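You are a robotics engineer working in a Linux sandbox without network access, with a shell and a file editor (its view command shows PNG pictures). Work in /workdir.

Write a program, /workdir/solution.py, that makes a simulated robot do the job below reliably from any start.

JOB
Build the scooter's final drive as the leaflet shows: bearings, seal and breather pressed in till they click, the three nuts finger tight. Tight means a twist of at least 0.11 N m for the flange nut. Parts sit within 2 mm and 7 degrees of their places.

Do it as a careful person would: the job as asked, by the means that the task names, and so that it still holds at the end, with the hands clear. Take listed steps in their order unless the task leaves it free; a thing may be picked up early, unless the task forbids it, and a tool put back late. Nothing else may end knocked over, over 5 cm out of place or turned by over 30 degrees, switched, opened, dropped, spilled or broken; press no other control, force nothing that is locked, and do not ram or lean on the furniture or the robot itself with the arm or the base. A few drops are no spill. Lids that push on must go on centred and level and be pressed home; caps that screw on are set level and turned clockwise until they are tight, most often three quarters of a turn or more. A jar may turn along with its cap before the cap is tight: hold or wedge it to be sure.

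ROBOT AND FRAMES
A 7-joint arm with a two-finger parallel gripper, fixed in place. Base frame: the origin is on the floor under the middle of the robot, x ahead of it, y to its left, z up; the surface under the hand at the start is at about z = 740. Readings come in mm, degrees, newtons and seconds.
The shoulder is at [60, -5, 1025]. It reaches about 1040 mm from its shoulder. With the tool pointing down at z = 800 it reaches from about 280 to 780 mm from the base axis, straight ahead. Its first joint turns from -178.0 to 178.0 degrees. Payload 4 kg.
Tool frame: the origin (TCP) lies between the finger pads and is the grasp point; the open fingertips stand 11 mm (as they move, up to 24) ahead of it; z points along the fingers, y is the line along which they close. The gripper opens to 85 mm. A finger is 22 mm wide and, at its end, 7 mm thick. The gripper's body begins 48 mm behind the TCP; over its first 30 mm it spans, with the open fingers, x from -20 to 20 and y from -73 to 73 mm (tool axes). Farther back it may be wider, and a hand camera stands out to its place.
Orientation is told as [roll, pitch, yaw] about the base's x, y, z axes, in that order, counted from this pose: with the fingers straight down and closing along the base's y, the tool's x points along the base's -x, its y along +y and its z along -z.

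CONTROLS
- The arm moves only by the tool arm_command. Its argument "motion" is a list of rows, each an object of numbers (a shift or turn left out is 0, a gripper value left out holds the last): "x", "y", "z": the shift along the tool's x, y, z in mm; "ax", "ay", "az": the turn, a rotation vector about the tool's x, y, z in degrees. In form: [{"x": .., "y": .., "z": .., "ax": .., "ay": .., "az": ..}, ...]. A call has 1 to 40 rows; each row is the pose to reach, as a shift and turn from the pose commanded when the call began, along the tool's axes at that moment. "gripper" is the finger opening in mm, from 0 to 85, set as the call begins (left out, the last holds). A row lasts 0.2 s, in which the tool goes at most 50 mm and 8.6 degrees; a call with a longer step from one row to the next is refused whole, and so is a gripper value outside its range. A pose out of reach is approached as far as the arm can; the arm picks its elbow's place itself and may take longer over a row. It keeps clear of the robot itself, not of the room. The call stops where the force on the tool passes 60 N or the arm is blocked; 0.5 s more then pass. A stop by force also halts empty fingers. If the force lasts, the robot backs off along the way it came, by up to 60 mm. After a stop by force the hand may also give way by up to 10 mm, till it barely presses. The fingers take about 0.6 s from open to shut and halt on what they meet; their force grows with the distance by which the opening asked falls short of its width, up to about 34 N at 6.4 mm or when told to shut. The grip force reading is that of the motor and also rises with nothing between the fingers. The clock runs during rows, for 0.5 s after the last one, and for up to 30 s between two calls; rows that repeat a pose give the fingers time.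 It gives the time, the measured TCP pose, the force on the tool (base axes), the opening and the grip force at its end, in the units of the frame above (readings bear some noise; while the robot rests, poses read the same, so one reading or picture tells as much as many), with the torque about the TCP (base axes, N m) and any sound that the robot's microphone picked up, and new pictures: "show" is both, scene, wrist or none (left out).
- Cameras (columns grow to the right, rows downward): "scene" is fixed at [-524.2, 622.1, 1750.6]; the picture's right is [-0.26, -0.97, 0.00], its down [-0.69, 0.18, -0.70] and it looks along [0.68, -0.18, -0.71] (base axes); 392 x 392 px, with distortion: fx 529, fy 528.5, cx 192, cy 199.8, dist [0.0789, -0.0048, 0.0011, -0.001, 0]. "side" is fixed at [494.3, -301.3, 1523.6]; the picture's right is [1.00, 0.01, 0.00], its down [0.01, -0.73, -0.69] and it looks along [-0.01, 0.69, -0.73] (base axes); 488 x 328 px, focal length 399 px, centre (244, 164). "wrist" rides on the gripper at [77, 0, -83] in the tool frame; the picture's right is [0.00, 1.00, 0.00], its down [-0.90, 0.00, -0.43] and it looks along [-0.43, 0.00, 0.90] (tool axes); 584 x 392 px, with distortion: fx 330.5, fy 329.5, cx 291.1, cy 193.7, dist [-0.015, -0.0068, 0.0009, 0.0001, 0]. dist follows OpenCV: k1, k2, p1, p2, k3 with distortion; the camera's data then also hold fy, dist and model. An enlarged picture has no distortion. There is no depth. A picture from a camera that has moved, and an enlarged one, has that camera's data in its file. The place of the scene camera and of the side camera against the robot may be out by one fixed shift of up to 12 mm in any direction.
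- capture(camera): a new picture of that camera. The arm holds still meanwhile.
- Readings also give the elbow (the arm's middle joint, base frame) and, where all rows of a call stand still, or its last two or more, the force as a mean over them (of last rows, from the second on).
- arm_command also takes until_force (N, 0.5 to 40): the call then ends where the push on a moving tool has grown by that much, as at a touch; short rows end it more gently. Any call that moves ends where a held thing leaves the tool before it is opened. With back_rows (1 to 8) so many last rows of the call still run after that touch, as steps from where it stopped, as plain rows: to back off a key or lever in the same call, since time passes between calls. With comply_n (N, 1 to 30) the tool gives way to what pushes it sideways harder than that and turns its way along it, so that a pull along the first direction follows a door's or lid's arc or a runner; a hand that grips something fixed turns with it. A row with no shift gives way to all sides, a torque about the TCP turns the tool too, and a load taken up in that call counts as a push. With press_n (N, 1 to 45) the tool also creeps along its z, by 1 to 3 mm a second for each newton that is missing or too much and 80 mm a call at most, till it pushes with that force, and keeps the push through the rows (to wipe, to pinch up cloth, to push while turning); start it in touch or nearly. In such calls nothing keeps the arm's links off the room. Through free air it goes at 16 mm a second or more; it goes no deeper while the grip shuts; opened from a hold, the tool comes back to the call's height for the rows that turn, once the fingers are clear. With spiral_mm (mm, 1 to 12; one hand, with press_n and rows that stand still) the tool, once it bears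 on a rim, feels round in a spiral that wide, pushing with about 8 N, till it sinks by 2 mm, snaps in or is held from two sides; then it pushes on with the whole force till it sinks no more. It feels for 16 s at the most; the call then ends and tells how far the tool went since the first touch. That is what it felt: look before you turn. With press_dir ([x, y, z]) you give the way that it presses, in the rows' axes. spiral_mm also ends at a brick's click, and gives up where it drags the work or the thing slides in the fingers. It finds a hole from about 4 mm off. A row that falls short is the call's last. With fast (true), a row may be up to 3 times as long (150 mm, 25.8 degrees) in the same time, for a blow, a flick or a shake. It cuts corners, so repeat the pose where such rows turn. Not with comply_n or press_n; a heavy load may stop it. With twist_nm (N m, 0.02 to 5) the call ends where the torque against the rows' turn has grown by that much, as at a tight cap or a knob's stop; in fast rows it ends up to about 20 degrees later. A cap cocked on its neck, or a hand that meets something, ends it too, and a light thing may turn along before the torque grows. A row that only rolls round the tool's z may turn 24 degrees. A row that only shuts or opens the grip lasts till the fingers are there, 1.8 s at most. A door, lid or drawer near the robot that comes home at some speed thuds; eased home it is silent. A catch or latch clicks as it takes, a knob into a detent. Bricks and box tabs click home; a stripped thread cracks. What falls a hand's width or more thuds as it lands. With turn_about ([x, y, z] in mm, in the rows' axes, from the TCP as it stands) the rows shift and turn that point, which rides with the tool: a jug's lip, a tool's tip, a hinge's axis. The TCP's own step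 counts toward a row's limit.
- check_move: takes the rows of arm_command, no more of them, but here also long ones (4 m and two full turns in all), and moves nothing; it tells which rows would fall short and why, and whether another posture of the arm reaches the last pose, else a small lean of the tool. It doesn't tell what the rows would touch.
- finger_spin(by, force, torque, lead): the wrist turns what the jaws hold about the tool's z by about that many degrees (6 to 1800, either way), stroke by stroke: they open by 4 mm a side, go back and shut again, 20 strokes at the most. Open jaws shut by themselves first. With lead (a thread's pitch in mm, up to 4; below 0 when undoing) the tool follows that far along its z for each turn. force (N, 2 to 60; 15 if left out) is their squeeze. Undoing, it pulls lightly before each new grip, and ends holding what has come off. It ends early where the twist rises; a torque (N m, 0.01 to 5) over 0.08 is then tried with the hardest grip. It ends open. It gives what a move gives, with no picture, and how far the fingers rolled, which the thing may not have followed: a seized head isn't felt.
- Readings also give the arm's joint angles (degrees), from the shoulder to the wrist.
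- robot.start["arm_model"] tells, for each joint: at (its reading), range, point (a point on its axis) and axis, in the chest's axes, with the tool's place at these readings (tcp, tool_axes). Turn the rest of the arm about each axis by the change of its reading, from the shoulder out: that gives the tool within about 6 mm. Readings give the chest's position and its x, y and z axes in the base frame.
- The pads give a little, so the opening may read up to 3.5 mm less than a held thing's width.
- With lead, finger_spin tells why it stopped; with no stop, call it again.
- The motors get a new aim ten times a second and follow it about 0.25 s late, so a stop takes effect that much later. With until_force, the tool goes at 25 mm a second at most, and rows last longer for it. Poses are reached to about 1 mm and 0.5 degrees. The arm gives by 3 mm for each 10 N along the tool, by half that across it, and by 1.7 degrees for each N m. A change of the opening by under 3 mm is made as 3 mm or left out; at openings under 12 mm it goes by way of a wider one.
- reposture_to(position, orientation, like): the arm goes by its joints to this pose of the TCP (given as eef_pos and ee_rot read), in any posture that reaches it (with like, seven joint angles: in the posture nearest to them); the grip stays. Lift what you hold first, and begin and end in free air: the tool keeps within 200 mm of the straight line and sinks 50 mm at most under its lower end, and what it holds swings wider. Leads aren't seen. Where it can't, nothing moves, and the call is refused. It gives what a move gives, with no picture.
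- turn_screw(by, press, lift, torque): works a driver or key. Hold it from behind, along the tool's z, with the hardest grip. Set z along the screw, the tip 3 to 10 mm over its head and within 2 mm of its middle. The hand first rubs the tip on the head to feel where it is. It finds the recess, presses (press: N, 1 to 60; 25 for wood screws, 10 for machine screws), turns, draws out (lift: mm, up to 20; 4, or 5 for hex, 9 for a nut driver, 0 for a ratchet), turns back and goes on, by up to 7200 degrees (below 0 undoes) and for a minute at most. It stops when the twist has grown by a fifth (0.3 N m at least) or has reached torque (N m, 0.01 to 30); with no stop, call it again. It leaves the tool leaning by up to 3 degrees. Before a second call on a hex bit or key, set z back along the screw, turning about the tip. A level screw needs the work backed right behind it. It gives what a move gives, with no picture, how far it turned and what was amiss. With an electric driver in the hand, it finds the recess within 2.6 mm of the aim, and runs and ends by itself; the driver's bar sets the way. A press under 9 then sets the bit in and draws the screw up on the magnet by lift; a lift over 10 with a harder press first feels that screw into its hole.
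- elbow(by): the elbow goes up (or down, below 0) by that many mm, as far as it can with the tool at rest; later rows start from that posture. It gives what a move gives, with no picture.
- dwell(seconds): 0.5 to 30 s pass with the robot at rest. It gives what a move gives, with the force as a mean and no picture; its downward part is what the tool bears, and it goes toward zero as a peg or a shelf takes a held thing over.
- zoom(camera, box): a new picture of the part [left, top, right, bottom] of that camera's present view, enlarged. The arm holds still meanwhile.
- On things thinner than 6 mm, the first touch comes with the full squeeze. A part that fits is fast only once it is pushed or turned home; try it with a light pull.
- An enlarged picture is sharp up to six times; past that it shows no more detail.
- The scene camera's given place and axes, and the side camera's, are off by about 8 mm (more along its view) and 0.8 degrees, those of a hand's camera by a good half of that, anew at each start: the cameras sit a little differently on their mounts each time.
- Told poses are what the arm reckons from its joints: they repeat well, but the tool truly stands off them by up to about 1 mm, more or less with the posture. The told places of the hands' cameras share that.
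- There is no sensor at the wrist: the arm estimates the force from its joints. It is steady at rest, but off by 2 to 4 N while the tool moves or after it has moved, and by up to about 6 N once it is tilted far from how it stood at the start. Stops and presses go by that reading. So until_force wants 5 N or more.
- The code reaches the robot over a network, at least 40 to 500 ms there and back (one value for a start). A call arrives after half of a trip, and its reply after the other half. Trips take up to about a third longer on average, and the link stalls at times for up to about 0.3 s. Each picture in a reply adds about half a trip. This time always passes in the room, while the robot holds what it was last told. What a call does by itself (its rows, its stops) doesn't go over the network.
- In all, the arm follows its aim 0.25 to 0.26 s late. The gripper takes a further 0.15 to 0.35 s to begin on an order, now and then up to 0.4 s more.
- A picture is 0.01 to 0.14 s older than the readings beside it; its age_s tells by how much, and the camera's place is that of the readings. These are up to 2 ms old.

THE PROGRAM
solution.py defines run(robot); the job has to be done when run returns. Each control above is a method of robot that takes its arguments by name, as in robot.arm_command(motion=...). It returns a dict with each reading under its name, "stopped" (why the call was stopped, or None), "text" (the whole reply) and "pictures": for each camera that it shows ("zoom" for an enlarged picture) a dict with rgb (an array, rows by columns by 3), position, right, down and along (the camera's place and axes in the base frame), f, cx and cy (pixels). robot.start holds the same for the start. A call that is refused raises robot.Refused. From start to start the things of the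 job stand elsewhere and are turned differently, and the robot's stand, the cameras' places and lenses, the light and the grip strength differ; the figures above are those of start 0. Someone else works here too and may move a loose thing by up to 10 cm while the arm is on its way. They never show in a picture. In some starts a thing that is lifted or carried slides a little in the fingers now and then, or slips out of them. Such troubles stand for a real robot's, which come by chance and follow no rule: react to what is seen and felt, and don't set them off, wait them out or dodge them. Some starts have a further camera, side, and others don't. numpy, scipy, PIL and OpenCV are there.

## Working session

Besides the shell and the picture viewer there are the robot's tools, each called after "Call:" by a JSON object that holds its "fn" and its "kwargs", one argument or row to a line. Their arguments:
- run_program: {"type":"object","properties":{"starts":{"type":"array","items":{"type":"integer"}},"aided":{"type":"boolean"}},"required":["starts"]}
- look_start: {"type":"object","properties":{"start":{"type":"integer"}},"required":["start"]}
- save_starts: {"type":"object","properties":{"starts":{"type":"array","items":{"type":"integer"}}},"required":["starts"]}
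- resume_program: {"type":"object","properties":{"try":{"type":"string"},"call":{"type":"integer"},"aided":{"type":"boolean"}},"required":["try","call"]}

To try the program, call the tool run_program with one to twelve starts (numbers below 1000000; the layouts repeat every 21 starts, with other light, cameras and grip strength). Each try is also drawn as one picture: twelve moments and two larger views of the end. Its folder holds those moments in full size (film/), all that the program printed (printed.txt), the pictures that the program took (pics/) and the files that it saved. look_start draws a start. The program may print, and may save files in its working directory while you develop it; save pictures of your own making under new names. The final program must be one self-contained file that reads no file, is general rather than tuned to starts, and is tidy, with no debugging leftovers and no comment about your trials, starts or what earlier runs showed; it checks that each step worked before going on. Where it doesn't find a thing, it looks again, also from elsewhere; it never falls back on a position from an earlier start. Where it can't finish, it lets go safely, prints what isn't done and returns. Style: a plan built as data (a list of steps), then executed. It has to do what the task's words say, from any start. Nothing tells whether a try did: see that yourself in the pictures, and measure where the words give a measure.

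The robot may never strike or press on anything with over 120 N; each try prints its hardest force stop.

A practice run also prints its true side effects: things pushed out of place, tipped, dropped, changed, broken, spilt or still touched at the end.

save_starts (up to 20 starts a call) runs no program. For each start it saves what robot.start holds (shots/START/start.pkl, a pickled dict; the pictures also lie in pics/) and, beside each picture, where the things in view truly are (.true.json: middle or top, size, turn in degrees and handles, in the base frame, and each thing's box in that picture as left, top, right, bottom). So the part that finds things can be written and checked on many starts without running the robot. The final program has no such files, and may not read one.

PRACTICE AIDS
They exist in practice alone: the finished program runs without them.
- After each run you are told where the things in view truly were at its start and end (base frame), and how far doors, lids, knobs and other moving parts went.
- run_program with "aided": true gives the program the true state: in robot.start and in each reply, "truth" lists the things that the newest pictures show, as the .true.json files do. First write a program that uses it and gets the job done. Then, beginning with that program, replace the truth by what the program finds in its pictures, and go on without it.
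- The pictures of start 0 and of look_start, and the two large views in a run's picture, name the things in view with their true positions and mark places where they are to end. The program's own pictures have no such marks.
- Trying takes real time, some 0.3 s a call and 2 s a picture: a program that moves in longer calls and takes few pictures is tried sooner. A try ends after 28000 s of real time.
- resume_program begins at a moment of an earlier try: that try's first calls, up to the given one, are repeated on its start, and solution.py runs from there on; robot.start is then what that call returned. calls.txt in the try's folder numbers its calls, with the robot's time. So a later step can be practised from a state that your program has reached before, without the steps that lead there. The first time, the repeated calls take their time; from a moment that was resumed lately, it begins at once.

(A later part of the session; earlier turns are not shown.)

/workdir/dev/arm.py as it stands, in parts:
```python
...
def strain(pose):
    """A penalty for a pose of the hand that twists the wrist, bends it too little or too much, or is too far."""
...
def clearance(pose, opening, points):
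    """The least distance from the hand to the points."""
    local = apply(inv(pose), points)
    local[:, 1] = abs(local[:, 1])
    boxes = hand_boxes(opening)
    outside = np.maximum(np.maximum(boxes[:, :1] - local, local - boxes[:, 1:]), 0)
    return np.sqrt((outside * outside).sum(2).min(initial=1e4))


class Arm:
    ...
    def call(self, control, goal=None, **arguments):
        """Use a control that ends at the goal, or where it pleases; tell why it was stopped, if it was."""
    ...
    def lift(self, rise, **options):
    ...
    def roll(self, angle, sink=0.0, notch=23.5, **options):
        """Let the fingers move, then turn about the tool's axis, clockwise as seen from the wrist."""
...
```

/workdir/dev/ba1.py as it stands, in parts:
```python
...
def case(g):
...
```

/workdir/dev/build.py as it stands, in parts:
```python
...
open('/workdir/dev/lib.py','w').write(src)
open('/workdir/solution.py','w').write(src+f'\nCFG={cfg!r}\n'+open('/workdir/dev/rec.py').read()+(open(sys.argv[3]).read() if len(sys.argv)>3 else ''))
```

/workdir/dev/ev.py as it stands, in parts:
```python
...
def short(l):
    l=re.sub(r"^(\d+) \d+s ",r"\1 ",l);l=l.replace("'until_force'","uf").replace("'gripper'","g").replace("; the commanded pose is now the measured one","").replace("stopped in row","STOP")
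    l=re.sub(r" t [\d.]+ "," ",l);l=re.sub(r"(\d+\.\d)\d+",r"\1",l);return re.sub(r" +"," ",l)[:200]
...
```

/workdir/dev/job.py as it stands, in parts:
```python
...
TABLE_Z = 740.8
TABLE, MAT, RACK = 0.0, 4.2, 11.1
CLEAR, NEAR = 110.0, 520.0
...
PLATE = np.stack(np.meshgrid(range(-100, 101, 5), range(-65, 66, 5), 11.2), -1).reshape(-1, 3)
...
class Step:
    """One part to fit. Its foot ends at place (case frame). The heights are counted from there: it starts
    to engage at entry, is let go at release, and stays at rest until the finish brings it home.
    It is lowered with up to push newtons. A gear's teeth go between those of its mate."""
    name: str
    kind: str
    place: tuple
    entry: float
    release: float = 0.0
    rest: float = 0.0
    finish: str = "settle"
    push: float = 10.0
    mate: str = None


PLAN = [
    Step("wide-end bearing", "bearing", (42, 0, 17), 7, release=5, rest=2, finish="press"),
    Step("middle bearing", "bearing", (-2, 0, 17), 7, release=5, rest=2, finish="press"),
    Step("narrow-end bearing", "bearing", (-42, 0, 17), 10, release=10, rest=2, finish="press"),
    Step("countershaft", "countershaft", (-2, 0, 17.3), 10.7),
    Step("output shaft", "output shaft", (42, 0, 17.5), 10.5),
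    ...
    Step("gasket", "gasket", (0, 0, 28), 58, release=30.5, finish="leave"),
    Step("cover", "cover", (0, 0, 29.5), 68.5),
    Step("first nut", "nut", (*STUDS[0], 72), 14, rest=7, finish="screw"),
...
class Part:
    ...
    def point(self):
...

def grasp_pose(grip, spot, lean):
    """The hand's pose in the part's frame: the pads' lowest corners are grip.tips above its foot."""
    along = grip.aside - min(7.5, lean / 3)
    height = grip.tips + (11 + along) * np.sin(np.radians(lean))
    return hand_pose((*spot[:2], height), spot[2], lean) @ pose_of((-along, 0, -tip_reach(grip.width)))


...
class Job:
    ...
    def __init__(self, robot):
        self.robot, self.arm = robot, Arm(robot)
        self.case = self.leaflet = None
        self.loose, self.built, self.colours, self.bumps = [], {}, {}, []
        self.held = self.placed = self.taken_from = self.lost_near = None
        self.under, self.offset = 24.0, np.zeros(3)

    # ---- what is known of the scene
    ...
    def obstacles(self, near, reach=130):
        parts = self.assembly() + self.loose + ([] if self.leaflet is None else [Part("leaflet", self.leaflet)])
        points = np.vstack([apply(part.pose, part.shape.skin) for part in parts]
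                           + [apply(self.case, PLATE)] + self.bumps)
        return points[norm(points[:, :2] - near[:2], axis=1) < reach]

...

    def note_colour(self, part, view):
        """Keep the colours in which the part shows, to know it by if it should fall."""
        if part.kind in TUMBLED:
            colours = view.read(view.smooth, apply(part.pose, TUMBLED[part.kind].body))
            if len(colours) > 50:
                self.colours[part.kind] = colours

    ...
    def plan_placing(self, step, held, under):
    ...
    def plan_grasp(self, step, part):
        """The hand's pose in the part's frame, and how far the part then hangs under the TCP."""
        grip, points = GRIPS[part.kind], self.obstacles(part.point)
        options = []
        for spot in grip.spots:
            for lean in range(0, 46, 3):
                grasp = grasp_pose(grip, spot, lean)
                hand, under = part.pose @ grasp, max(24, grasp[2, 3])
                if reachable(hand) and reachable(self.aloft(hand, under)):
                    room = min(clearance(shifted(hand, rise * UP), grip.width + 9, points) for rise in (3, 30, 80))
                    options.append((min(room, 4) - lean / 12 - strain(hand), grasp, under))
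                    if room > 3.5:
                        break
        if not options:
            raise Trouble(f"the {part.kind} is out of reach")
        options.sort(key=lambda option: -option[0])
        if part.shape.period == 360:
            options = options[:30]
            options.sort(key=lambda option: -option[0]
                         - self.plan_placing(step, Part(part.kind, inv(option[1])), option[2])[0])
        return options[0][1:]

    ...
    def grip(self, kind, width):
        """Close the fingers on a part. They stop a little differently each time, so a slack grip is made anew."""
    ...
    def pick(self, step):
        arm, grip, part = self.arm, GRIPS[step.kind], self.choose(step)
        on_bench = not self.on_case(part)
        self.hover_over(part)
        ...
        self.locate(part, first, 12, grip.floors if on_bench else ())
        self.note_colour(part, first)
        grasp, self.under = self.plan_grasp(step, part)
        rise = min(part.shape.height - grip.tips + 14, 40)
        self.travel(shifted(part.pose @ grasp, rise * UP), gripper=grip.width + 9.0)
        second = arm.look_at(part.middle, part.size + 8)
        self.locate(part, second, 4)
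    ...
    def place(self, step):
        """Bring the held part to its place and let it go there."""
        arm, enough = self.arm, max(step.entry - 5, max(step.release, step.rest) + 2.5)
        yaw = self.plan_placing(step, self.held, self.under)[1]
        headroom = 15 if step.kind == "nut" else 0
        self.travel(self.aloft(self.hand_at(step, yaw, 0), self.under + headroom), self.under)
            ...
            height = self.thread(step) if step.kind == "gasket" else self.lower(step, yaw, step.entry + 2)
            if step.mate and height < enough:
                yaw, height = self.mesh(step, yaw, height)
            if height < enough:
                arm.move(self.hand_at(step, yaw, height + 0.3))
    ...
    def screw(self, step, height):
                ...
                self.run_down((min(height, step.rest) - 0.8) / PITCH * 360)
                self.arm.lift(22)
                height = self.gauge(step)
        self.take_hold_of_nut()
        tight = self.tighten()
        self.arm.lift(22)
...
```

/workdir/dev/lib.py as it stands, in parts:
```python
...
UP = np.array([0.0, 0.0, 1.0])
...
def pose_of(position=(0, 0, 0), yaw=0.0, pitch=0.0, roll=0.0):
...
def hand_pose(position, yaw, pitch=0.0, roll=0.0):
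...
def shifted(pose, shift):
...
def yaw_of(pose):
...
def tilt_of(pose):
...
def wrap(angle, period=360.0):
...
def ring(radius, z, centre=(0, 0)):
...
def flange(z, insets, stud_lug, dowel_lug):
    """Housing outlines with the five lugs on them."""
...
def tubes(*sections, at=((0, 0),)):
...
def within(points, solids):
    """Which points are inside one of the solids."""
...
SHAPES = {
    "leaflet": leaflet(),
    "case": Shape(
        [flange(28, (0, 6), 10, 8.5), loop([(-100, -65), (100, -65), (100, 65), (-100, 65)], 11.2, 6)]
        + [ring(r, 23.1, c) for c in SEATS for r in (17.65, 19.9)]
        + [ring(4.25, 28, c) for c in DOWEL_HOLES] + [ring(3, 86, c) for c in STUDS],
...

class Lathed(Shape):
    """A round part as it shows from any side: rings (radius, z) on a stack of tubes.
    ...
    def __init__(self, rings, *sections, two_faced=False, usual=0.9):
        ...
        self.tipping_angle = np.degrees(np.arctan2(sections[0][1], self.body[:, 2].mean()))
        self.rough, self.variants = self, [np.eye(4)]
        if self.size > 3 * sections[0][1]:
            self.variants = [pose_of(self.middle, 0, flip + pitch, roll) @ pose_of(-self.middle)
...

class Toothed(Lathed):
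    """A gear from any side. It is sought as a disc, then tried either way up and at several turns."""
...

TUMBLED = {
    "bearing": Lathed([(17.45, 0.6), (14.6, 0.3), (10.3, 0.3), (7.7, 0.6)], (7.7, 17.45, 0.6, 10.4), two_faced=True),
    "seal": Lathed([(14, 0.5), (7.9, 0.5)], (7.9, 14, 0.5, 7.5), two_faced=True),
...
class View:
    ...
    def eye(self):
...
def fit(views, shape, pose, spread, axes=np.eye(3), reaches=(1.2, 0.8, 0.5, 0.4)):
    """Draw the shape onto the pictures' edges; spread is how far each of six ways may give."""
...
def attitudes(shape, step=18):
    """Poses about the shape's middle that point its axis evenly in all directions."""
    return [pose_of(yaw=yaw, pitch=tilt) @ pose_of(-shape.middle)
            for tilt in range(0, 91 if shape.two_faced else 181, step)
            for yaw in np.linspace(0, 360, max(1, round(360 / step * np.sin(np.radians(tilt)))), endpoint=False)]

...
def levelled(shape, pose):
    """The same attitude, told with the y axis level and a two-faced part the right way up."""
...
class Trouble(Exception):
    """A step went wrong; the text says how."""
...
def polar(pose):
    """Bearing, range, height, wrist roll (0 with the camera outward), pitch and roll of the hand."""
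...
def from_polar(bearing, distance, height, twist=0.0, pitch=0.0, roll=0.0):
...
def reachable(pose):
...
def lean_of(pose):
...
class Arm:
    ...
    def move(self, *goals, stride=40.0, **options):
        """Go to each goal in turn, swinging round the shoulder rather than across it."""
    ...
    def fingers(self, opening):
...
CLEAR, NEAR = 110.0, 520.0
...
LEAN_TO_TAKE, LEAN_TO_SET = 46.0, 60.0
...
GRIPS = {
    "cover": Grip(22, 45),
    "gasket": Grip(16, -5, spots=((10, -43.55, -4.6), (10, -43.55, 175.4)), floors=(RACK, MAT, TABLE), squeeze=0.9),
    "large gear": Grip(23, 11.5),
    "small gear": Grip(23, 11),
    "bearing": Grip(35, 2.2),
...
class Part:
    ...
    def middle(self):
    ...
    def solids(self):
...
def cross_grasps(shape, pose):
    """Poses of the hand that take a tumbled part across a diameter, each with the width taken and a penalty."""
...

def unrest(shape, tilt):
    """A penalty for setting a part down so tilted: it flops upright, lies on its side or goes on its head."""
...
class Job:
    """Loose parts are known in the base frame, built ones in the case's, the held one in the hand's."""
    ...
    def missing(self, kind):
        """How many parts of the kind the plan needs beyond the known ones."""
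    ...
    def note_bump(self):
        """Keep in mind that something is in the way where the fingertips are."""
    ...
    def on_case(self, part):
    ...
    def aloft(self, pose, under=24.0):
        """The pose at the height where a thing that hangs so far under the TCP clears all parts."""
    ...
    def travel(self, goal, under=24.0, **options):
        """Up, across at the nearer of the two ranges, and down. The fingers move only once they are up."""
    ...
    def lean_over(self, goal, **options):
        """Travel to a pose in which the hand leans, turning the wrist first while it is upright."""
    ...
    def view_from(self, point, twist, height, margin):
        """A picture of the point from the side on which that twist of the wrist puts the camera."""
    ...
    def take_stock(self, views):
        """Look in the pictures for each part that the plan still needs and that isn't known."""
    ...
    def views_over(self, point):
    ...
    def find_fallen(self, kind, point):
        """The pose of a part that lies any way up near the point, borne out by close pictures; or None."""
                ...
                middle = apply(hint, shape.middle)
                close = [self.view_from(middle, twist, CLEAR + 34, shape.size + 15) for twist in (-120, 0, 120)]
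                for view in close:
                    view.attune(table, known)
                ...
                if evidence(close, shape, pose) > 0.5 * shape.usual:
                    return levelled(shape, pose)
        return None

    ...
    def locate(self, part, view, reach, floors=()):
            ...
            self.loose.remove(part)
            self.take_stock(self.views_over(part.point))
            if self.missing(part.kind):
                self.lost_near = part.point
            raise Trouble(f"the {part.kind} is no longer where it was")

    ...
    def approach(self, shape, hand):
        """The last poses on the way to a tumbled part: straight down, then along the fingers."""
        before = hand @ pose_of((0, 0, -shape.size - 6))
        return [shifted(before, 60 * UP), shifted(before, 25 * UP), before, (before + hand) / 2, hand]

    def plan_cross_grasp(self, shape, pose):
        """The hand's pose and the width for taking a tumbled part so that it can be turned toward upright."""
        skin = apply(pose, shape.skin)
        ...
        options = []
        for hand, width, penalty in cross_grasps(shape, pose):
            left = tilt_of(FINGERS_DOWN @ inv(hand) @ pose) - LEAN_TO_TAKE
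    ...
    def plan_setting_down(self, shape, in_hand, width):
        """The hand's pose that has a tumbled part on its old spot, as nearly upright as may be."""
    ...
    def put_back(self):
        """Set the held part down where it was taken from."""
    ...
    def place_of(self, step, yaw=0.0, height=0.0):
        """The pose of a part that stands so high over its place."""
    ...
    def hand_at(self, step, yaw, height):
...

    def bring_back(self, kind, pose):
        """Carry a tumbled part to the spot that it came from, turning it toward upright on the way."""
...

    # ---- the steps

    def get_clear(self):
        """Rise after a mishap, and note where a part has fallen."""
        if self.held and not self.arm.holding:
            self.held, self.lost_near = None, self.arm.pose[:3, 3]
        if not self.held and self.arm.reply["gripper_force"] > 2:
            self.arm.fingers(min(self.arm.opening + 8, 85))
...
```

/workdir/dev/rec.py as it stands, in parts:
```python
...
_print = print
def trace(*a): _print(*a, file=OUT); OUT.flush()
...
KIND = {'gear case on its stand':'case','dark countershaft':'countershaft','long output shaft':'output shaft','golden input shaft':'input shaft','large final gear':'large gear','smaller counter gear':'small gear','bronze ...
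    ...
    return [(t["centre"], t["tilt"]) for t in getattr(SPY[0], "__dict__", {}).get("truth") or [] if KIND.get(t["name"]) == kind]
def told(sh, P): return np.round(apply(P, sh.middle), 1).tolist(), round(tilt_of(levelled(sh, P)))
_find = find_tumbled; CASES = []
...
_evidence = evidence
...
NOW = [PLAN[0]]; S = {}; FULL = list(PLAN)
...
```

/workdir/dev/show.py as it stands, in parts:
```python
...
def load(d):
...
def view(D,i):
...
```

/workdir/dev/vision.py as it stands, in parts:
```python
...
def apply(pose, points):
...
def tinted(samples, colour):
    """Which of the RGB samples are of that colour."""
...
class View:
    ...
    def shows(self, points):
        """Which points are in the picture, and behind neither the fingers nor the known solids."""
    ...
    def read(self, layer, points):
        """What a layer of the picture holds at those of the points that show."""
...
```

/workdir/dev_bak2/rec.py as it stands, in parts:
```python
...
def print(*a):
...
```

```bash
cd /workdir; for f in runs/019_*/trace.txt runs/02[47]_*/trace.txt; do awk -v f=$f '/=== step/{s=$3} /# lower/{ if ((s==17 && $3>6) || (s==13 && $3>3) || (s==7 && $3>3)|| (s==10 && $3>3)) print f, s, $3, NR}' $f; done
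```

```text
runs/019_start34/trace.txt 7 7.0 379
runs/019_start36/trace.txt 17 22.1 795
runs/019_start36/trace.txt 17 18.5 802
runs/019_start39/trace.txt 10 8.6 435
runs/024_start51/trace.txt 17 21.6 789
runs/027_start55/trace.txt 17 20.0 810
runs/027_start58/trace.txt 10 8.7 521
runs/027_start60/trace.txt 13 37.9 567
runs/027_start63/trace.txt 17 18.2 809
```

```bash
cd /workdir; sh(){ sed -n "$2,$3p" runs/$1/trace.txt | grep -v "zoom pic" | sed -E "s/ [0-9]+s / /; s/ t [0-9.]+ / /; s/stopped in row/STOP/" | cut -c1-170; echo; }; sh 027_start60 552 600;  sh 027_start63 797 835; sh 027_start58 510 535
```

```text
   fit cover [103] [334.62 701.9  741.45] d [ 0.19  0.25 -0.  ] yaw 127.7 tilt 0.0 q 0.80
291 arm 3 {'gripper': 0.0} [335.2, 700.7, 812.8] [-0.3, 15.4, -97.2] F [-0.3, 0.9, 0.2] w 22.1 37.6 e 1206  
292 arm 4 {} [334.9, 700.4, 826.5] [-0.2, 15.3, -97.2] F [0.6, 1.2, -6.3] w 22.1 37.8 e 1213  
293 arm 20 {} [317.1, 553.7, 921.8] [0.5, 14.7, 132.8] F [0.8, 0.9, -4.1] w 22.1 37.7 e 1273  
294 arm 9 {} [547.3, 366.1, 920.7] [0.2, 14.9, 104.6] F [-0.4, 0.4, -4.0] w 22.1 37.4 e 1271  
   fit cover [104] [547.4  365.78 849.13] d [ 0.11  0.2  -0.08] yaw -30.5 tilt 0.1 q 0.72
   fit cover [104] [547.4  365.78 849.13] d [ 0.11  0.2  -0.08] yaw -30.5 tilt 0.1 q 0.72
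   fit case [104] [548.64 367.99 741.45] d [ 0.48  0.17 -0.  ] yaw -30.4 tilt 0.0 q 0.81
296 arm 2 {} [548.3, 368.1, 915.1] [0.4, 14.4, 104.7] F [-0.1, 1.3, -4.5] w 22.1 37.6 e 1269  
   fit cover [105] [547.94 367.73 843.39] d [-0.06  0.03 -0.29] yaw -30.6 tilt 0.4 q 0.75
   fit cover [105] [547.94 367.73 843.39] d [-0.06  0.03 -0.29] yaw -30.6 tilt 0.4 q 0.75
   fit case [105] [548.69 367.96 741.45] d [ 0.55 -0.03 -0.  ] yaw -30.4 tilt 0.0 q 0.78
298 arm 4 {'until_force': 10.0} [548.9, 368.2, 880.3] [0.0, 14.8, 104.6] F [-0.6, 0.3, -2.3] w 22.1 37.3 e 1260  STOP 3: FORCE
# lower 37.9 
299 arm 2 {} [548.6, 367.7, 880.5] [0.2, 14.9, 105.0] F [1.5, -0.1, -2.3] w 22.1 37.5 e 1260  
300 arm 3 {'gripper': 28.0} [548.1, 368.4, 880.7] [0.5, 14.8, 105.1] F [1.2, 0.8, 0.0] w 28.3 0.0 e 1259  
301 arm 4 {} [548.5, 368.5, 910.0] [0.5, 14.7, 105.1] F [1.2, 0.7, -0.8] w 28.3 0.2 e 1267  
   fit case [106] [548.72 367.64 741.45] d [-0.48  0.18 -0.  ] yaw -30.4 tilt 0.0 q 0.72
   fit cover [106] [548.52 366.96 770.56] d [-0.19 -0.68  1.21] yaw -30.8 tilt 0.1 q 0.74
# gauge (np.float64(-0.4), False) 
=== step 14 first nut from call 302
303 arm 20 {} [271.1, 611.8, 875.8] [-0.1, 0.0, -109.2] F [0.1, 1.8, -0.2] w 28.3 0.0 e 1263  
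   fit nut [107] [243.31 668.4  745.65] d [-0.26  0.11 -0.  ] yaw 41.3 tilt 0.0 q 0.96
   fit nut [107] [242.29 668.03 741.45] d [-0.28 -0.26  0.  ] yaw 41.9 tilt 0.0 q 0.97
305 arm 8 {'gripper': 23.0} [242.2, 667.5, 792.4] [0.0, 3.0, -78.0] F [-0.5, 0.7, -0.7] w 23.1 0.0 e 1196  
   fit nut [108] [243.79 666.17 741.45] d [-0.   -0.36  0.  ] yaw 41.3 tilt 0.0 q 0.88
   fit nut [107, 108] [243.35 668.5  745.65] d [ 0.19 -0.08 -0.  ] yaw 41.3 tilt 0.0 q 0.93
   fit nut [107, 108] [243.9  666.1  741.45] d [ 0.12 -0.08  0.  ] yaw 41.3 tilt 0.0 q 0.87
   fit nut [108] [243.4  668.58 745.65] d [ 0.05  0.09 -0.  ] yaw 41.3 tilt 0.0 q 0.95
307 arm 3 {'until_force': 7} [243.8, 668.1, 773.7] [0.0, 3.0, -78.6] F [0.5, 0.9, 0.3] w 23.1 0.1 e 1186  
   fit nut [109] [243.39 668.55 745.65] d [-0.01 -0.03  0.  ] yaw 41.5 tilt 0.0 q 0.93
309 arm 3 {'gripper': 0.0} [243.8, 668.3, 774.0] [0.0, 3.0, -78.5] F [0.4, 0.8, 0.3] w 14.1 38.0 e 1186  
310 arm 4 {} [244.0, 668.1, 787.7] [0.0, 3.0, -78.5] F [0.1, 1.5, -2.2] w 14.1 37.1 e 1194  
311 arm 18 {} [485.2, 404.5, 894.7] [0.0, 3.2, -150.2] F [-0.5, 0.8, -0.7] w 14.1 37.5 e 1334  
   fit nut [110] [484.72 405.23 866.28] d [-0.13  0.23  0.11] yaw -30.0 tilt 0.2 q 0.83
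   fit nut [110] [484.7  405.25 866.27] d [ 0.05 -0.1   0.1 ] yaw -31.8 tilt 0.2 q 0.84
   fit cover [110] [548.63 367.59 770.95] d [-0.09 -0.06 -0.  ] yaw -30.9 tilt 0.0 q 0.74
   fit stud [110] [484.38 404.6  813.45] d [ 0.03 -0.03 -0.  ] yaw -30.5 tilt 0.0 q 0.60
# sight_stud [-0.14 -0.69 -0.  ] 
313 arm 3 {} [484.6, 403.9, 861.1] [0.0, 3.1, -150.6] F [-1.2, 1.2, -0.2] w 14.1 37.7 e 1324  
   fit nut [111] [484.14 404.56 832.66] d [-0.01  0.01  0.06] yaw -30.4 tilt 0.1 q 0.83

435 arm 4 {} [110.0, 670.5, 784.3] [0.0, 0.0, -89.5] F [-0.9, -0.6, -2.5] w 27.9 8.5 e 1204  
436 arm 17 {} [531.6, 427.5, 874.2] [0.0, -0.1, -178.6] F [-1.5, 0.9, -1.9] w 27.9 7.9 e 1276  
   fit seal [135] [531.51 427.41 849.05] d [-0.    0.06 -0.14] yaw -87.9 tilt 0.1 q 0.75
   fit seal [135] [531.5  427.41 849.03] d [-0.    0.06 -0.16] yaw -91.9 tilt 0.1 q 0.76
   fit cover [135] [499.27 455.06 769.92] d [-0.31  0.17 -0.  ] yaw -42.0 tilt 0.0 q 0.71
438 arm 2 {} [530.5, 427.8, 868.4] [0.0, -0.2, -178.5] F [-1.0, 0.2, -2.2] w 27.9 7.7 e 1276  
   fit seal [136] [530.91 427.5  843.28] d [-0.01 -0.03 -0.07] yaw -87.8 tilt 0.1 q 0.71
   fit seal [136] [530.91 427.5  843.28] d [-0.   -0.03 -0.07] yaw -85.8 tilt 0.1 q 0.75
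   fit cover [136] [499.5  454.93 769.92] d [-0.27 -0.12 -0.  ] yaw -42.0 tilt 0.0 q 0.72
440 arm 3 {'until_force': 10.0} [531.4, 427.9, 855.3] [-0.1, -0.1, -178.5] F [0.9, -0.2, -2.5] w 27.9 9.7 e 1271  STOP 2: FORCE
# lower 18.2 
441 arm 2 {} [530.2, 426.4, 855.3] [-0.1, -0.1, -178.6] F [1.3, 1.2, -2.3] w 27.9 10.2 e 1273  
442 arm 3 {'gripper': 34.0} [530.2, 426.4, 855.3] [-0.1, -0.1, -178.6] F [0.1, 0.6, -1.5] w 34.5 0.1 e 1273  
443 arm 4 {} [529.8, 426.1, 876.3] [-0.1, -0.1, -178.6] F [-0.4, 1.5, -1.9] w 34.5 0.1 e 1280  
   fit cover [137] [499.22 455.02 769.92] d [-0.28  0.09 -0.  ] yaw -41.9 tilt 0.0 q 0.73
   fit seal [137] [530.26 426.92 811.2 ] d [-0.08  0.1   0.09] yaw -87.9 tilt 0.0 q 0.29
445 arm 11 {} [527.5, 408.0, 885.0] [0.0, 0.2, -100.0] F [0.0, 0.7, -2.0] w 34.5 0.1 e 1291  
   fit cover [138] [499.34 455.08 769.92] d [ 0.12  0.06 -0.  ] yaw -42.0 tilt 0.0 q 0.74
   fit seal [137, 138] [530.29 426.76 831.38] d [-0.15 -0.08 -0.14] yaw -87.9 tilt 0.2 q 0.71
# gauge (np.float64(19.5), False) 
447 arm 7 {'gripper': 18.0} [529.6, 427.3, 873.2] [0.2, -0.2, -144.8] F [-1.3, -0.7, -1.4] w 18.3 0.0 e 1278  
448 arm 2 {'until_force': 9} [529.6, 427.4, 844.2] [0.2, -0.2, -144.8] F [-1.5, -0.3, -0.3] w 18.3 0.1 e 1267  STOP 2: FORCE
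449 arm 8 {'press_n': 30.0} [530.8, 428.3, 842.6] [0.1, 0.3, -144.7] F [-8.4, -6.0, 29.7] w 20.4 2.4 e 1267  heard: snap
450 arm 4 {} [530.5, 428.6, 843.0] [0.2, 0.0, -144.8] F [-0.4, 0.7, -0.1] w 18.0 0.0 e 1267  STOP 4: the held thing left the tool; the commanded pose is now the measured 
451 arm 2 {'gripper': 36.0} [530.7, 426.7, 876.5] [0.1, 0.1, -144.8] F [0.3, -1.3, -2.6] w 36.0 0.1 e 1279  
   fit cover [139] [499.42 455.12 769.92] d [ 0.08  0.04 -0.  ] yaw -41.9 tilt 0.0 q 0.75
   fit seal [139] [530.58 426.92 811.88] d [ 0.01 -0.03  0.37] yaw -87.9 tilt 0.0 q 0.88
# gauge (np.float64(-0.0), True) 
=== step 18 breather from call 452
453 arm 15 {} [106.4, 590.7, 875.4] [0.0, 0.2, -94.6] F [-0.7, -1.3, 0.1] w 36.0 0.0 e 1309  
   fit breather [140] [ 66.55 636.41 744.62] d [-0.13 -0.14 -0.  ] yaw -0.0 tilt 0.0 q 0.94
   fit breather [140] [ 65.76 635.88 740.42] d [ 0.08 -0.16  0.  ] yaw -0.0 tilt 0.0 q 0.94
455 arm 6 {'gripper': 24.0} [65.2, 636.2, 793.9] [-0.3, -0.1, -89.8] F [-0.3, 3.2, -0.7] w 24.0 0.0 e 1242  

293 arm 18 {} [477.5, 472.2, 887.4] [0.5, 0.1, 72.7] F [-0.6, 0.7, -0.1] w 8.0 33.1 e 1270  
   fit dowel [102] [476.09 469.9  852.03] d [ 0.13 -0.04 -0.05] yaw -107.4 tilt 0.3 q 0.53
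   fit dowel [102] [476.09 469.9  852.06] d [ 0.13 -0.04 -0.01] yaw -105.4 tilt 0.3 q 0.53
   fit case [102] [464.57 427.13 741.  ] d [-0.08 -0.14 -0.  ] yaw -48.0 tilt 0.0 q 0.83
295 arm 5 {} [477.2, 472.5, 810.3] [0.2, 0.0, 72.4] F [-0.3, 0.2, -0.4] w 8.0 32.9 e 1244  
   fit dowel [103] [476.47 470.16 774.65] d [ 0.02 -0.01  0.1 ] yaw -107.8 tilt 0.1 q 0.55
   fit dowel [103] [476.47 470.16 774.64] d [ 0.01 -0.    0.09] yaw -97.8 tilt 0.1 q 0.58
   fit case [103] [464.24 427.07 741.  ] d [ 0.17 -0.06 -0.  ] yaw -48.0 tilt 0.0 q 0.73
297 arm 3 {'until_force': 10.0} [476.6, 472.5, 803.0] [0.2, 0.1, 72.4] F [-0.7, -0.7, 0.1] w 8.0 32.5 e 1241  STOP 2: FORCE
# lower 8.7 
298 arm 2 {} [476.9, 472.4, 808.6] [0.2, 0.0, 72.4] F [-0.5, -0.6, -1.6] w 8.0 33.1 e 1243  
299 arm 2 {} [477.8, 471.3, 810.2] [0.2, 0.1, 72.4] F [-0.8, -0.2, -0.8] w 8.0 32.7 e 1244  
   fit dowel [104] [477.   468.67 774.61] d [ 0.03 -0.17  0.27] yaw -107.8 tilt 0.1 q 0.55
   fit dowel [104] [477.   468.59 774.72] d [ 0.02 -0.25  0.38] yaw -117.8 tilt 0.1 q 0.60
   fit case [104] [464.41 426.74 741.  ] d [ 0.17  0.16 -0.  ] yaw -47.9 tilt 0.0 q 0.75
301 arm 3 {'until_force': 10.0} [476.9, 472.1, 793.3] [0.2, 0.0, 72.4] F [-0.7, 1.0, 4.3] w 8.0 33.1 e 1237  
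# lower -0.7 
302 arm 2 {} [476.8, 472.0, 793.3] [0.2, 0.1, 72.4] F [-0.2, 1.2, 1.6] w 8.0 33.1 e 1237  
303 arm 3 {'gripper': 14.0} [476.7, 472.0, 793.3] [-0.3, 0.0, 72.4] F [-0.6, 0.9, 0.8] w 13.6 0.2 e 1237  
304 arm 4 {} [476.8, 472.3, 818.2] [-0.3, 0.0, 72.4] F [0.2, -0.3, -0.6] w 13.6 0.0 e 1248  
   fit case [105] [464.25 426.87 741.  ] d [ 0.34 -0.37  0.  ] yaw -47.9 tilt 0.0 q 0.73
   fit dowel [105] [475.87 469.36 758.13] d [ 0.25 -0.13  0.03] yaw -107.8 tilt 0.2 q 0.76
```

```bash
cd /workdir; python3 - <<'E'
import re
def sub(path, old, new, n=1):
    s=open(path).read(); assert s.count(old)==n, (path, old, s.count(old)); open(path,'w').write(s.replace(old,new))
J,A,V='dev/job.py','dev/arm.py','dev/vision.py'
# soft clearance
sub(A,'''    """The least distance from the hand to the points."""
''','''    """The least distance from the hand to the points; it goes below zero with the number that it touches."""
''')
sub(A,'''    return np.sqrt((outside * outside).sum(2).min(initial=1e4))
''','''    gaps = np.sqrt((outside * outside).sum(2).min(0))
    return gaps.min(initial=100) - np.log1p(np.count_nonzero(gaps == 0))
''')
sub(J,"TABLE, MAT, RACK = 0.0, 4.2, 11.1","TABLE, MAT, RIM, RACK = 0.0, 4.2, 9.5, 11.1")
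sub(J,'''def grasp_pose(grip, spot, lean):
    """The hand's pose in the part's frame: the pads' lowest corners are grip.tips above its foot."""
    along = grip.aside - min(7.5, lean / 3)
''','''def grasp_pose(grip, spot, lean, aside=0.0):
    """The hand's pose in the part's frame: the pads' lowest corners are grip.tips above its foot."""
    along = np.clip(grip.aside + aside - min(7.5, lean / 3), -7.5, 7.5)
''')
sub(J,'''        for spot in grip.spots:
            for lean in range(0, 46, 3):
                grasp = grasp_pose(grip, spot, lean)
''','''        for spot, aside in itertools.product(grip.spots, (0, 6, -6)):
            for lean in range(0, 46, 3):
                grasp = grasp_pose(grip, spot, lean, aside)
''')
sub(J,'''options.append((min(room, 4) - lean / 12 - strain(hand), grasp, under))''','''options.append((min(room, 4) - lean / 12 - abs(aside) / 4 - strain(hand), grasp, under))''')
sub(J,'''    def note_colour(self, part, view):''','''    def note_trays(self, part, view):
        """Keep in mind that what shows blue beside a part on the bare bench is a tray with a raised rim."""
        ticks = np.arange(-24, 25) * 1.5 + np.zeros((2, 1))
        ticks = np.arange(-part.size - 20, part.size + 20, 1.5)
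        cells = np.stack(np.meshgrid(ticks, ticks, RIM), -1).reshape(-1, 3)
        cells = part.point + cells[norm(cells[:, :2], axis=1) > part.shape.radius]
        cells = cells[view.shows(cells)]
        self.rims = cells[tinted(view.read(view.smooth, cells), "blue")]

    def note_colour(self, part, view):'''.replace("        ticks = np.arange(-24, 25) * 1.5 + np.zeros((2, 1))\n",""))
sub(J,"+ [apply(self.case, PLATE)] + self.bumps)","+ [apply(self.case, PLATE), self.rims] + self.bumps)")
sub(J,"        self.under, self.offset = 24.0, np.zeros(3)\n","        self.under, self.offset, self.rims = 24.0, np.zeros(3), np.zeros((0, 3))\n")
sub(J,'''        self.note_colour(part, first)
''','''        self.note_colour(part, first)
        if part.point[2] < self.floor + MAT / 2:
            self.note_trays(part, first)
''')
# wrist after tightening
sub(J,'''        self.arm.lift(22)
        self.arm.call("elbow", by=300)
''','''        self.arm.lift(22)
        self.arm.roll(self.arm.reply["joint angles"][6] / 3)
        self.arm.call("elbow", by=300)
''')
# engaged
sub(J,'''    mate: str = None

''','''    mate: str = None

    @property
    def engaged(self):
        """The height under which the part is well on its way in."""
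        return max(min(self.entry - 5, 22), max(self.release, self.rest) + 2.5)

''')
sub(J,'''        arm, enough = self.arm, max(step.entry - 5, max(step.release, step.rest) + 2.5)
        yaw = self.plan_placing(step, self.held, self.under)[1]
''','''        arm, yaw = self.arm, self.plan_placing(step, self.held, self.under)[1]
''')
sub(J,"if step.mate and height < enough:","if step.mate and height < step.engaged:")
sub(J,"            if height < enough:","            if height < step.engaged:")
sub(J,'''Step("cover", "cover", (0, 0, 29.5), 68.5),''','''Step("cover", "cover", (0, 0, 29.5), 68.5, push=18),''')
E
grep -n "joint angles\|joint_angles" runs/027_start61/calls.txt | head -2; python3 - <<'E'
import pickle
d=pickle.load(open('/workdir/shots/0/start.pkl','rb')); print(d.keys()); print(d['joint angles'])
E
head -c 1500 runs/027_start61/calls.txt
```

```text
dict_keys(['stopped', 'text', 'time_s', 'eef_pos', 'ee_rot', 'contact_force', 'torque', 'opening', 'gripper_force', 'joint angles', 'elbow', 'chest position', 'chest axes', 'pictures', 'arm_model'])
[2.1, 16.0, -33.0, 85.5, 8.7, 81.1, 144.5]
1 5.2 s reposture_to
2 6.7 s arm_command
3 6.8 s zoom
4 10.7 s arm_command
5 10.9 s zoom
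6 15.3 s arm_command
7 15.4 s zoom
8 18.7 s arm_command
9 18.8 s zoom
10 21.9 s arm_command
11 22.0 s zoom
12 25.2 s arm_command
13 25.4 s zoom
14 43.2 s arm_command
15 43.4 s zoom
16 46.6 s arm_command
17 46.7 s zoom
18 47.1 s zoom
19 49.5 s arm_command
20 49.6 s zoom
21 50.0 s zoom
22 53.4 s arm_command
23 53.6 s zoom
24 53.9 s zoom
25 56.1 s arm_command
26 56.3 s zoom
27 56.7 s zoom
28 59.0 s arm_command
29 59.2 s zoom
30 59.6 s zoom
31 91.9 s arm_command
32 92.0 s zoom
33 94.3 s arm_command
34 94.4 s zoom
35 96.5 s arm_command
36 96.6 s zoom
37 98.7 s arm_command
38 100.2 s arm_command
39 104.0 s arm_command
40 104.2 s zoom
41 106.5 s arm_command
42 106.6 s zoom
43 108.3 s arm_command
44 109.3 s arm_command
45 110.9 s arm_command
46 112.3 s arm_command
47 112.5 s zoom
48 114.4 s arm_command
49 115.8 s arm_command
50 118.1 s arm_command
51 119.6 s arm_command
52 121.1 s arm_command
53 121.3 s zoom
54 125.1 s arm_command
55 125.3 s zoom
56 127.6 s arm_command
57 127.7 s zoom
58 129.8 s arm_command
59 129.9 s zoom
60 131.8 s arm_command
61 133.2 s arm_command
62 136.9 s arm_command
63 137.1 s zoom
64 139.4 s arm_command
65 139.6 s zoom
66 141.3 s arm_command
67 142.3 s arm_command
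68 144.0 s arm_command
69 145.5 s arm_command
70 145.6 s zoom
71 147.4 s arm_command
72 149.0 s arm_command
73 150.5 s arm_command
74 152.8 s arm_command
75 154.2 s arm_command
76 155.3 s arm_command
77 155.4 s
```

```bash
cd /workdir; python3 - <<'E'
import re,pickle,sys
sys.path.insert(0,'dev')
from lib import *
for k in range(0,21,3):
    d=pickle.load(open(f'/workdir/shots/{k}/start.pkl','rb')); print(polar(hand_pose(d['eef_pos'],*d['ee_rot'][::-1]))[3].round(), d['joint angles'][6], end=' | ')
def sub(path, old, new, n=1):
    s=open(path).read(); assert s.count(old)==n, (path, old, s.count(old)); open(path,'w').write(s.replace(old,new))
J,A,V='dev/job.py','dev/arm.py','dev/vision.py'
s=open(V).read()
a=s.index('class Lathed(Shape):'); b=s.index('class Toothed(Lathed):')
s=s[:a]+'''class Tumbled(Shape):
    """A part as it may lie after a fall, leaning by up to steepest.

    It is sought as its rough self in each of its attitudes; each variant is a turn that this can't tell."""

    def __init__(self, edges, solids, barrels=(), period=0.0, usual=0.9, steepest=180):
        super().__init__(edges, solids, None, edges[0], barrels, period, usual)
        self.middle, self.size = self.height / 2 * UP, max(self.radius, self.height / 2)
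        ticks = np.linspace(-self.size, self.size, 61 if period else 25)
        grid = np.stack(np.meshgrid(ticks, ticks, ticks[abs(ticks) < self.height / 2]), -1).reshape(-1, 3) + self.middle
        self.body = grid[within(grid, self.solids)]
        self.body = self.body[::len(self.body) // 1000 + 1]
        self.tipping_angle = np.degrees(np.arctan2(self.solids[0, 3], self.body[:, 2].mean()))
        self.rough, self.variants, self.two_faced = self, [np.eye(4)], False
        self.attitudes = [pose_of(yaw=yaw, pitch=tilt) @ pose_of(yaw=spin - yaw) @ pose_of(-self.middle)
                          for tilt in range(0, steepest + 1, 18) for spin in range(0, int(period) or 1, 12)
                          for yaw in np.linspace(0, 360, max(1, round(20 * np.sin(np.radians(tilt)))), endpoint=False)]


class Lathed(Tumbled):
    """A round part as it shows from any side: rings (radius, z) on a stack of tubes."""

    def __init__(self, rings, *sections, two_faced=False, usual=0.9):
        height = sum(sections[0][2:]) if two_faced else max(z for _, z in rings)
        edges = [ring(*each) for each in rings] + [ring(radius, height - z) for radius, z in rings if two_faced]
        super().__init__(edges, [], tubes(*sections), usual=usual, steepest=90 if two_faced else 180)
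        self.two_faced, self.middle = two_faced, height / 2 * UP
        if self.size > 3 * sections[0][1]:
            self.variants = [pose_of(self.middle, 0, flip + pitch, roll) @ pose_of(-self.middle)
                             for flip in (0, 180) for pitch in (0, -7, 7) for roll in (0, -7, 7)]


'''+s[b:]
open('/tmp/v_new.py','w').write(s)
E
```

```text
153.0 144.5 | 126.0 124.7 | 167.0 144.1 | 117.0 117.5 | 126.0 125.7 | -177.0 137.6 | 126.0 125.7 | 
```

```bash
cd /workdir; python3 - <<'E'
def sub(path, old, new, n=1):
    s=open(path).read(); assert s.count(old)==n, (path, old, s.count(old)); open(path,'w').write(s.replace(old,new))
J,A,V='dev/job.py','dev/arm.py','dev/vision.py'
sub(V,'''TUMBLED = {
''','''class Plate(Shape):
    """The cover or the gasket as it may lean after a fall."""

    def __init__(self, upright, steepest):
        super().__init__([upright.edges, flange(0, (0,), 10, 8.5)], upright.solids, None, upright.patch,
                         period=360, usual=0.7)
        self.two_faced, self.middle, self.size = False, self.height / 2 * UP, self.radius
        grid = np.stack(np.meshgrid(range(-90, 91, 2), range(-60, 61, 2), np.arange(1, self.height, 10)), -1)
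        self.body = grid.reshape(-1, 3)[within(grid.reshape(-1, 3), self.solids)]
        self.body = self.body[::len(self.body) // 1000 + 1]
        self.tipping_angle = self.steepest = steepest
        self.rough, self.variants = self, [np.eye(4)]


TUMBLED = {
    "cover": Plate(SHAPES["cover"], 72),
    "gasket": Plate(SHAPES["gasket"], 54),
''')
sub(V,'''        self.rough, self.variants = self, [np.eye(4)]
        if self.size''','''        self.rough, self.variants, self.steepest = self, [np.eye(4)], 90 if two_faced else 180
        if self.size''')
sub(V,'''    """Poses about the shape's middle that point its axis evenly in all directions."""
    return [pose_of(yaw=yaw, pitch=tilt) @ pose_of(-shape.middle)
            for tilt in range(0, 91 if shape.two_faced else 181, step)
''','''    """Poses about the shape's middle that turn it evenly in all the ways that it may lie."""
    return [pose_of(yaw=yaw, pitch=tilt) @ pose_of(yaw=spin) @ pose_of(-shape.middle)
            for tilt in range(0, shape.steepest + 1, step) for spin in np.arange(0, shape.period or 1, 12)
''')
sub(J,'''def unrest(shape, tilt):''','''def usual_grasps(grip, pose, home):
    """The same for the cover or the gasket: held as usual, and so that it can be set down at home."""
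    for spot, lean in itertools.product(grip.spots, range(0, 46, 9)):
        grasp = grasp_pose(grip, spot, lean)
        if lean_of(pose @ grasp) <= LEAN_TO_TAKE and reachable(pose @ grasp) and reachable(home @ grasp):
            yield pose @ grasp, grip.width, lean / 20


def unrest(shape, tilt):''')
sub(J,'''                close = [self.view_from(middle, twist, CLEAR + 34, shape.size + 15) for twist in (-120, 0, 120)]
''','''                height = max(CLEAR + 34, middle[2] - self.floor + shape.size + 24)
                close = [self.view_from(middle, twist, height, shape.size + 15) for twist in (-120, 0, 120)]
''')
sub(J,"                    return levelled(shape, pose)\n","                    return pose if isinstance(shape, Plate) else levelled(shape, pose)\n")
sub(J,"before = hand @ pose_of((0, 0, -shape.size - 6))","before = hand @ pose_of((0, 0, -min(shape.size, 40) - 6))")
sub(J,'''    def plan_cross_grasp(self, shape, pose):
''','''    def plan_cross_grasp(self, shape, pose, grasps):
''')
sub(J,"for hand, width, penalty in cross_grasps(shape, pose):","for hand, width, penalty in grasps:")
s=open(J).read()
a=s.index('    def bring_back(self'); b=s.index('    # ---- the steps')
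s=s[:a]+'''    def take_fallen(self, kind, pose, grasps):
        """Grip a tumbled part in the best of the ways given; tell its pose in the hand and the width held."""
        arm, shape = self.arm, TUMBLED[kind]
        self.under = 24 + shape.size
        hand, width = self.plan_cross_grasp(shape, pose, grasps)
        start, *way = self.approach(shape, hand)
        self.lean_over(start, gripper=width + 9.0)
        arm.move(*way, until_force=7)
        if norm(arm.measured[:3, 3] - hand[:3, 3]) > 2.5:
            self.note_bump()
            arm.lift(min(1.5, shape.height / 4))
        self.grip(kind, width)
        return inv(arm.pose) @ pose, width

    def bring_back(self, kind, pose):
        """Carry a round part to the spot that it came from, turning it toward upright on the way."""
        arm, shape = self.arm, TUMBLED[kind]
        in_hand, width = self.take_fallen(kind, pose, cross_grasps(shape, pose))
        try:
            arm.lift(14, stride=5)
            goal = self.plan_setting_down(shape, in_hand, width)
            self.lean_over(shifted(goal, 25 * UP))
            arm.move(shifted(goal, 16 * UP), shifted(goal, -2.5 * UP), until_force=6)
            arm.fingers(width + 9)
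            arm.lift(30, stride=10)
        finally:
            arm.holding, self.lost_near = None, apply(arm.pose @ in_hand, shape.middle)

    def lay_back(self, kind, pose):
        """Lay the cover or the gasket down as it lay before."""
        in_hand = self.take_fallen(kind, pose, usual_grasps(GRIPS[kind], pose, self.taken_from))[0]
        self.held, self.lost_near = Part(kind, in_hand), None
        self.arm.lift(14, stride=5)
        self.put_back()

    def seek(self, step):
        """Look for a fallen part, close by and then farther round. Tell False if it has to be sought again."""
        point, pose = self.lost_near * (1, 1, 0) + (self.floor + 15) * UP, None
        if step.kind in self.colours:
            poses = (self.find_fallen(step.kind, spot) for spot in spots_round(point))
            pose = next((pose for pose in poses if pose is not None), None)
        self.lost_near = None
        if pose is None:
            self.take_stock(self.views_over(point))
            return True
        is_plate = isinstance(TUMBLED[step.kind], Plate)
        part = Part(step.kind, pose_of(pose[:3, 3], yaw_of(pose) if is_plate else 0))
        offset = (inv(self.place_of(step)) @ pose)[:3, 3]
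        if tilt_of(pose) < 8 and norm(offset[:2]) < 2 and offset[2] < step.engaged:
            self.placed = part
        elif is_plate:
            self.lost_near = part.point
            self.lay_back(step.kind, pose)
        elif tilt_of(pose) < 5 and part.point[2] < self.floor + MAT + 3 and not self.on_case(part):
            self.loose.append(part)
        else:
            self.lost_near = part.point
            self.bring_back(step.kind, pose)
        return self.lost_near is None

'''+s[b:]
open(J,'w').write(s)
sub(J,'''            self.take_stock(self.views_over(part.point))
            if self.missing(part.kind):
''','''            self.take_stock(self.views_over(part.point))
            self.loose = [other for other in self.loose if other.kind != part.kind or norm(other.point - part.point) > 8]
            if self.missing(part.kind):
''')
sub(J,'''            self.held, self.lost_near = None, self.arm.pose[:3, 3]
''','''            self.held, self.lost_near, self.under = None, self.arm.pose[:3, 3], self.under + 25
''')
E
cat > dev/x6.py <<'E'

# ---- deliberate drops of gasket and cover, on the move
DROPS = {12: 3, 13: 4}
_place = Job.place
def _drop(s, step):
    k = FULL.index(step); rng = np.random.default_rng(int(abs(s.case[0, 3]) * 1000) + 17 * k + DROPS.get(k, 0))
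    if DROPS.get(k, 0) == 0: return _place(s, step)
    DROPS[k] -= 1; share = rng.uniform(0.1, 1.0) ** 0.7
    here, there = polar(s.aloft(s.arm.pose, s.under)), polar(s.aloft(s.hand_at(step, 0, 0), s.under))
    s.travel(from_polar(*(here + (there - here) * max(share - 0.25, 0))), s.under)
    s.arm.holding = None
    s.arm.move(from_polar(*(here + (there - here) * min(share + 0.1, 1))), gripper=GRIPS[step.kind].width + 10.0)
    trace("# DROP", step.kind, round(share, 2))
    raise Trouble("dropped")
Job.place = _drop
_do2 = Job.do
def _go(s, step):
    try: _do2(s, step)
    except Trouble as e:
        trace("# FAILED", step.name, e); _print("FAILED", step.name); s.held = s.placed = s.lost_near = None; s.get_clear()
Job.do = _go
TRIES = 9
_spots = spots_round
def spots_round(point): return _spots(point)[:1]
E
cat > dev/x7.py <<'E'

def _find(views, shape, boxes, floor, solids):
    T = [t for t in SPY[0].truth or [] if KIND.get(t["name"]) == NOW[0].kind]
    if not T: return []
    t = T[0]; R = []; trace("# TRUTH", t)
    for d in range(0, 360, 15 if t["tilt"] > 2 else 120):
        P = pose_of(yaw=d, pitch=t["tilt"]) @ pose_of(yaw=-d)
        P = min((P @ pose_of(yaw=y) for y in range(360)), key=lambda Q: abs(wrap(yaw_of(Q) - t["yaw"])))
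        P = shifted(P @ pose_of(-shape.middle), np.array(t["centre"]) + 0.8 * UP)
        R.append(fit(views, shape, P, (4, 4, 4, 12, 12, 12), reaches=(4, 3, 2, 1.5, 1, 0.7, 0.5)))
    return [max(R, key=lambda P: _evidence(views, shape, P))]
_sharpen = sharpen
def sharpen(views, shape, pose): return fit(views, shape, pose, (4, 4, 4, 12, 12, 12))
E
cat dev/x6.py dev/x7.py > /tmp/x67.py
python3 - <<'E'
s=open('/workdir/dev/rec.py').read()
s=s.replace("def told(sh, P): return np.round(apply(P, sh.middle), 1).tolist(), round(tilt_of(levelled(sh, P)))","def told(sh, P): return np.round(apply(P, sh.middle), 1).tolist(), round(tilt_of(levelled(sh, P))), round(yaw_of(P))")
open('/workdir/dev/rec.py','w').write(s)
E
python3 dev/build.py "[0,4,12,13]" - /tmp/x67.py && python3 dev/lint.py dev/lib.py; python3 - <<'E'
import sys;sys.path.insert(0,'/workdir/dev')
from lib import *
for k in('cover','gasket'): s=TUMBLED[k];print(len(s.body),len(s.edges),len(attitudes(s)),s.size,len(s.solids))
E
```

```text
undefined set()
unused ['run']
Lathed {'solids', 'radius'}
Plate {'solids', 'height', 'radius'}
long lines [1461] lines 1983
981 716 1620 86.0 27
667 650 1050 86.00657866263946 80
```

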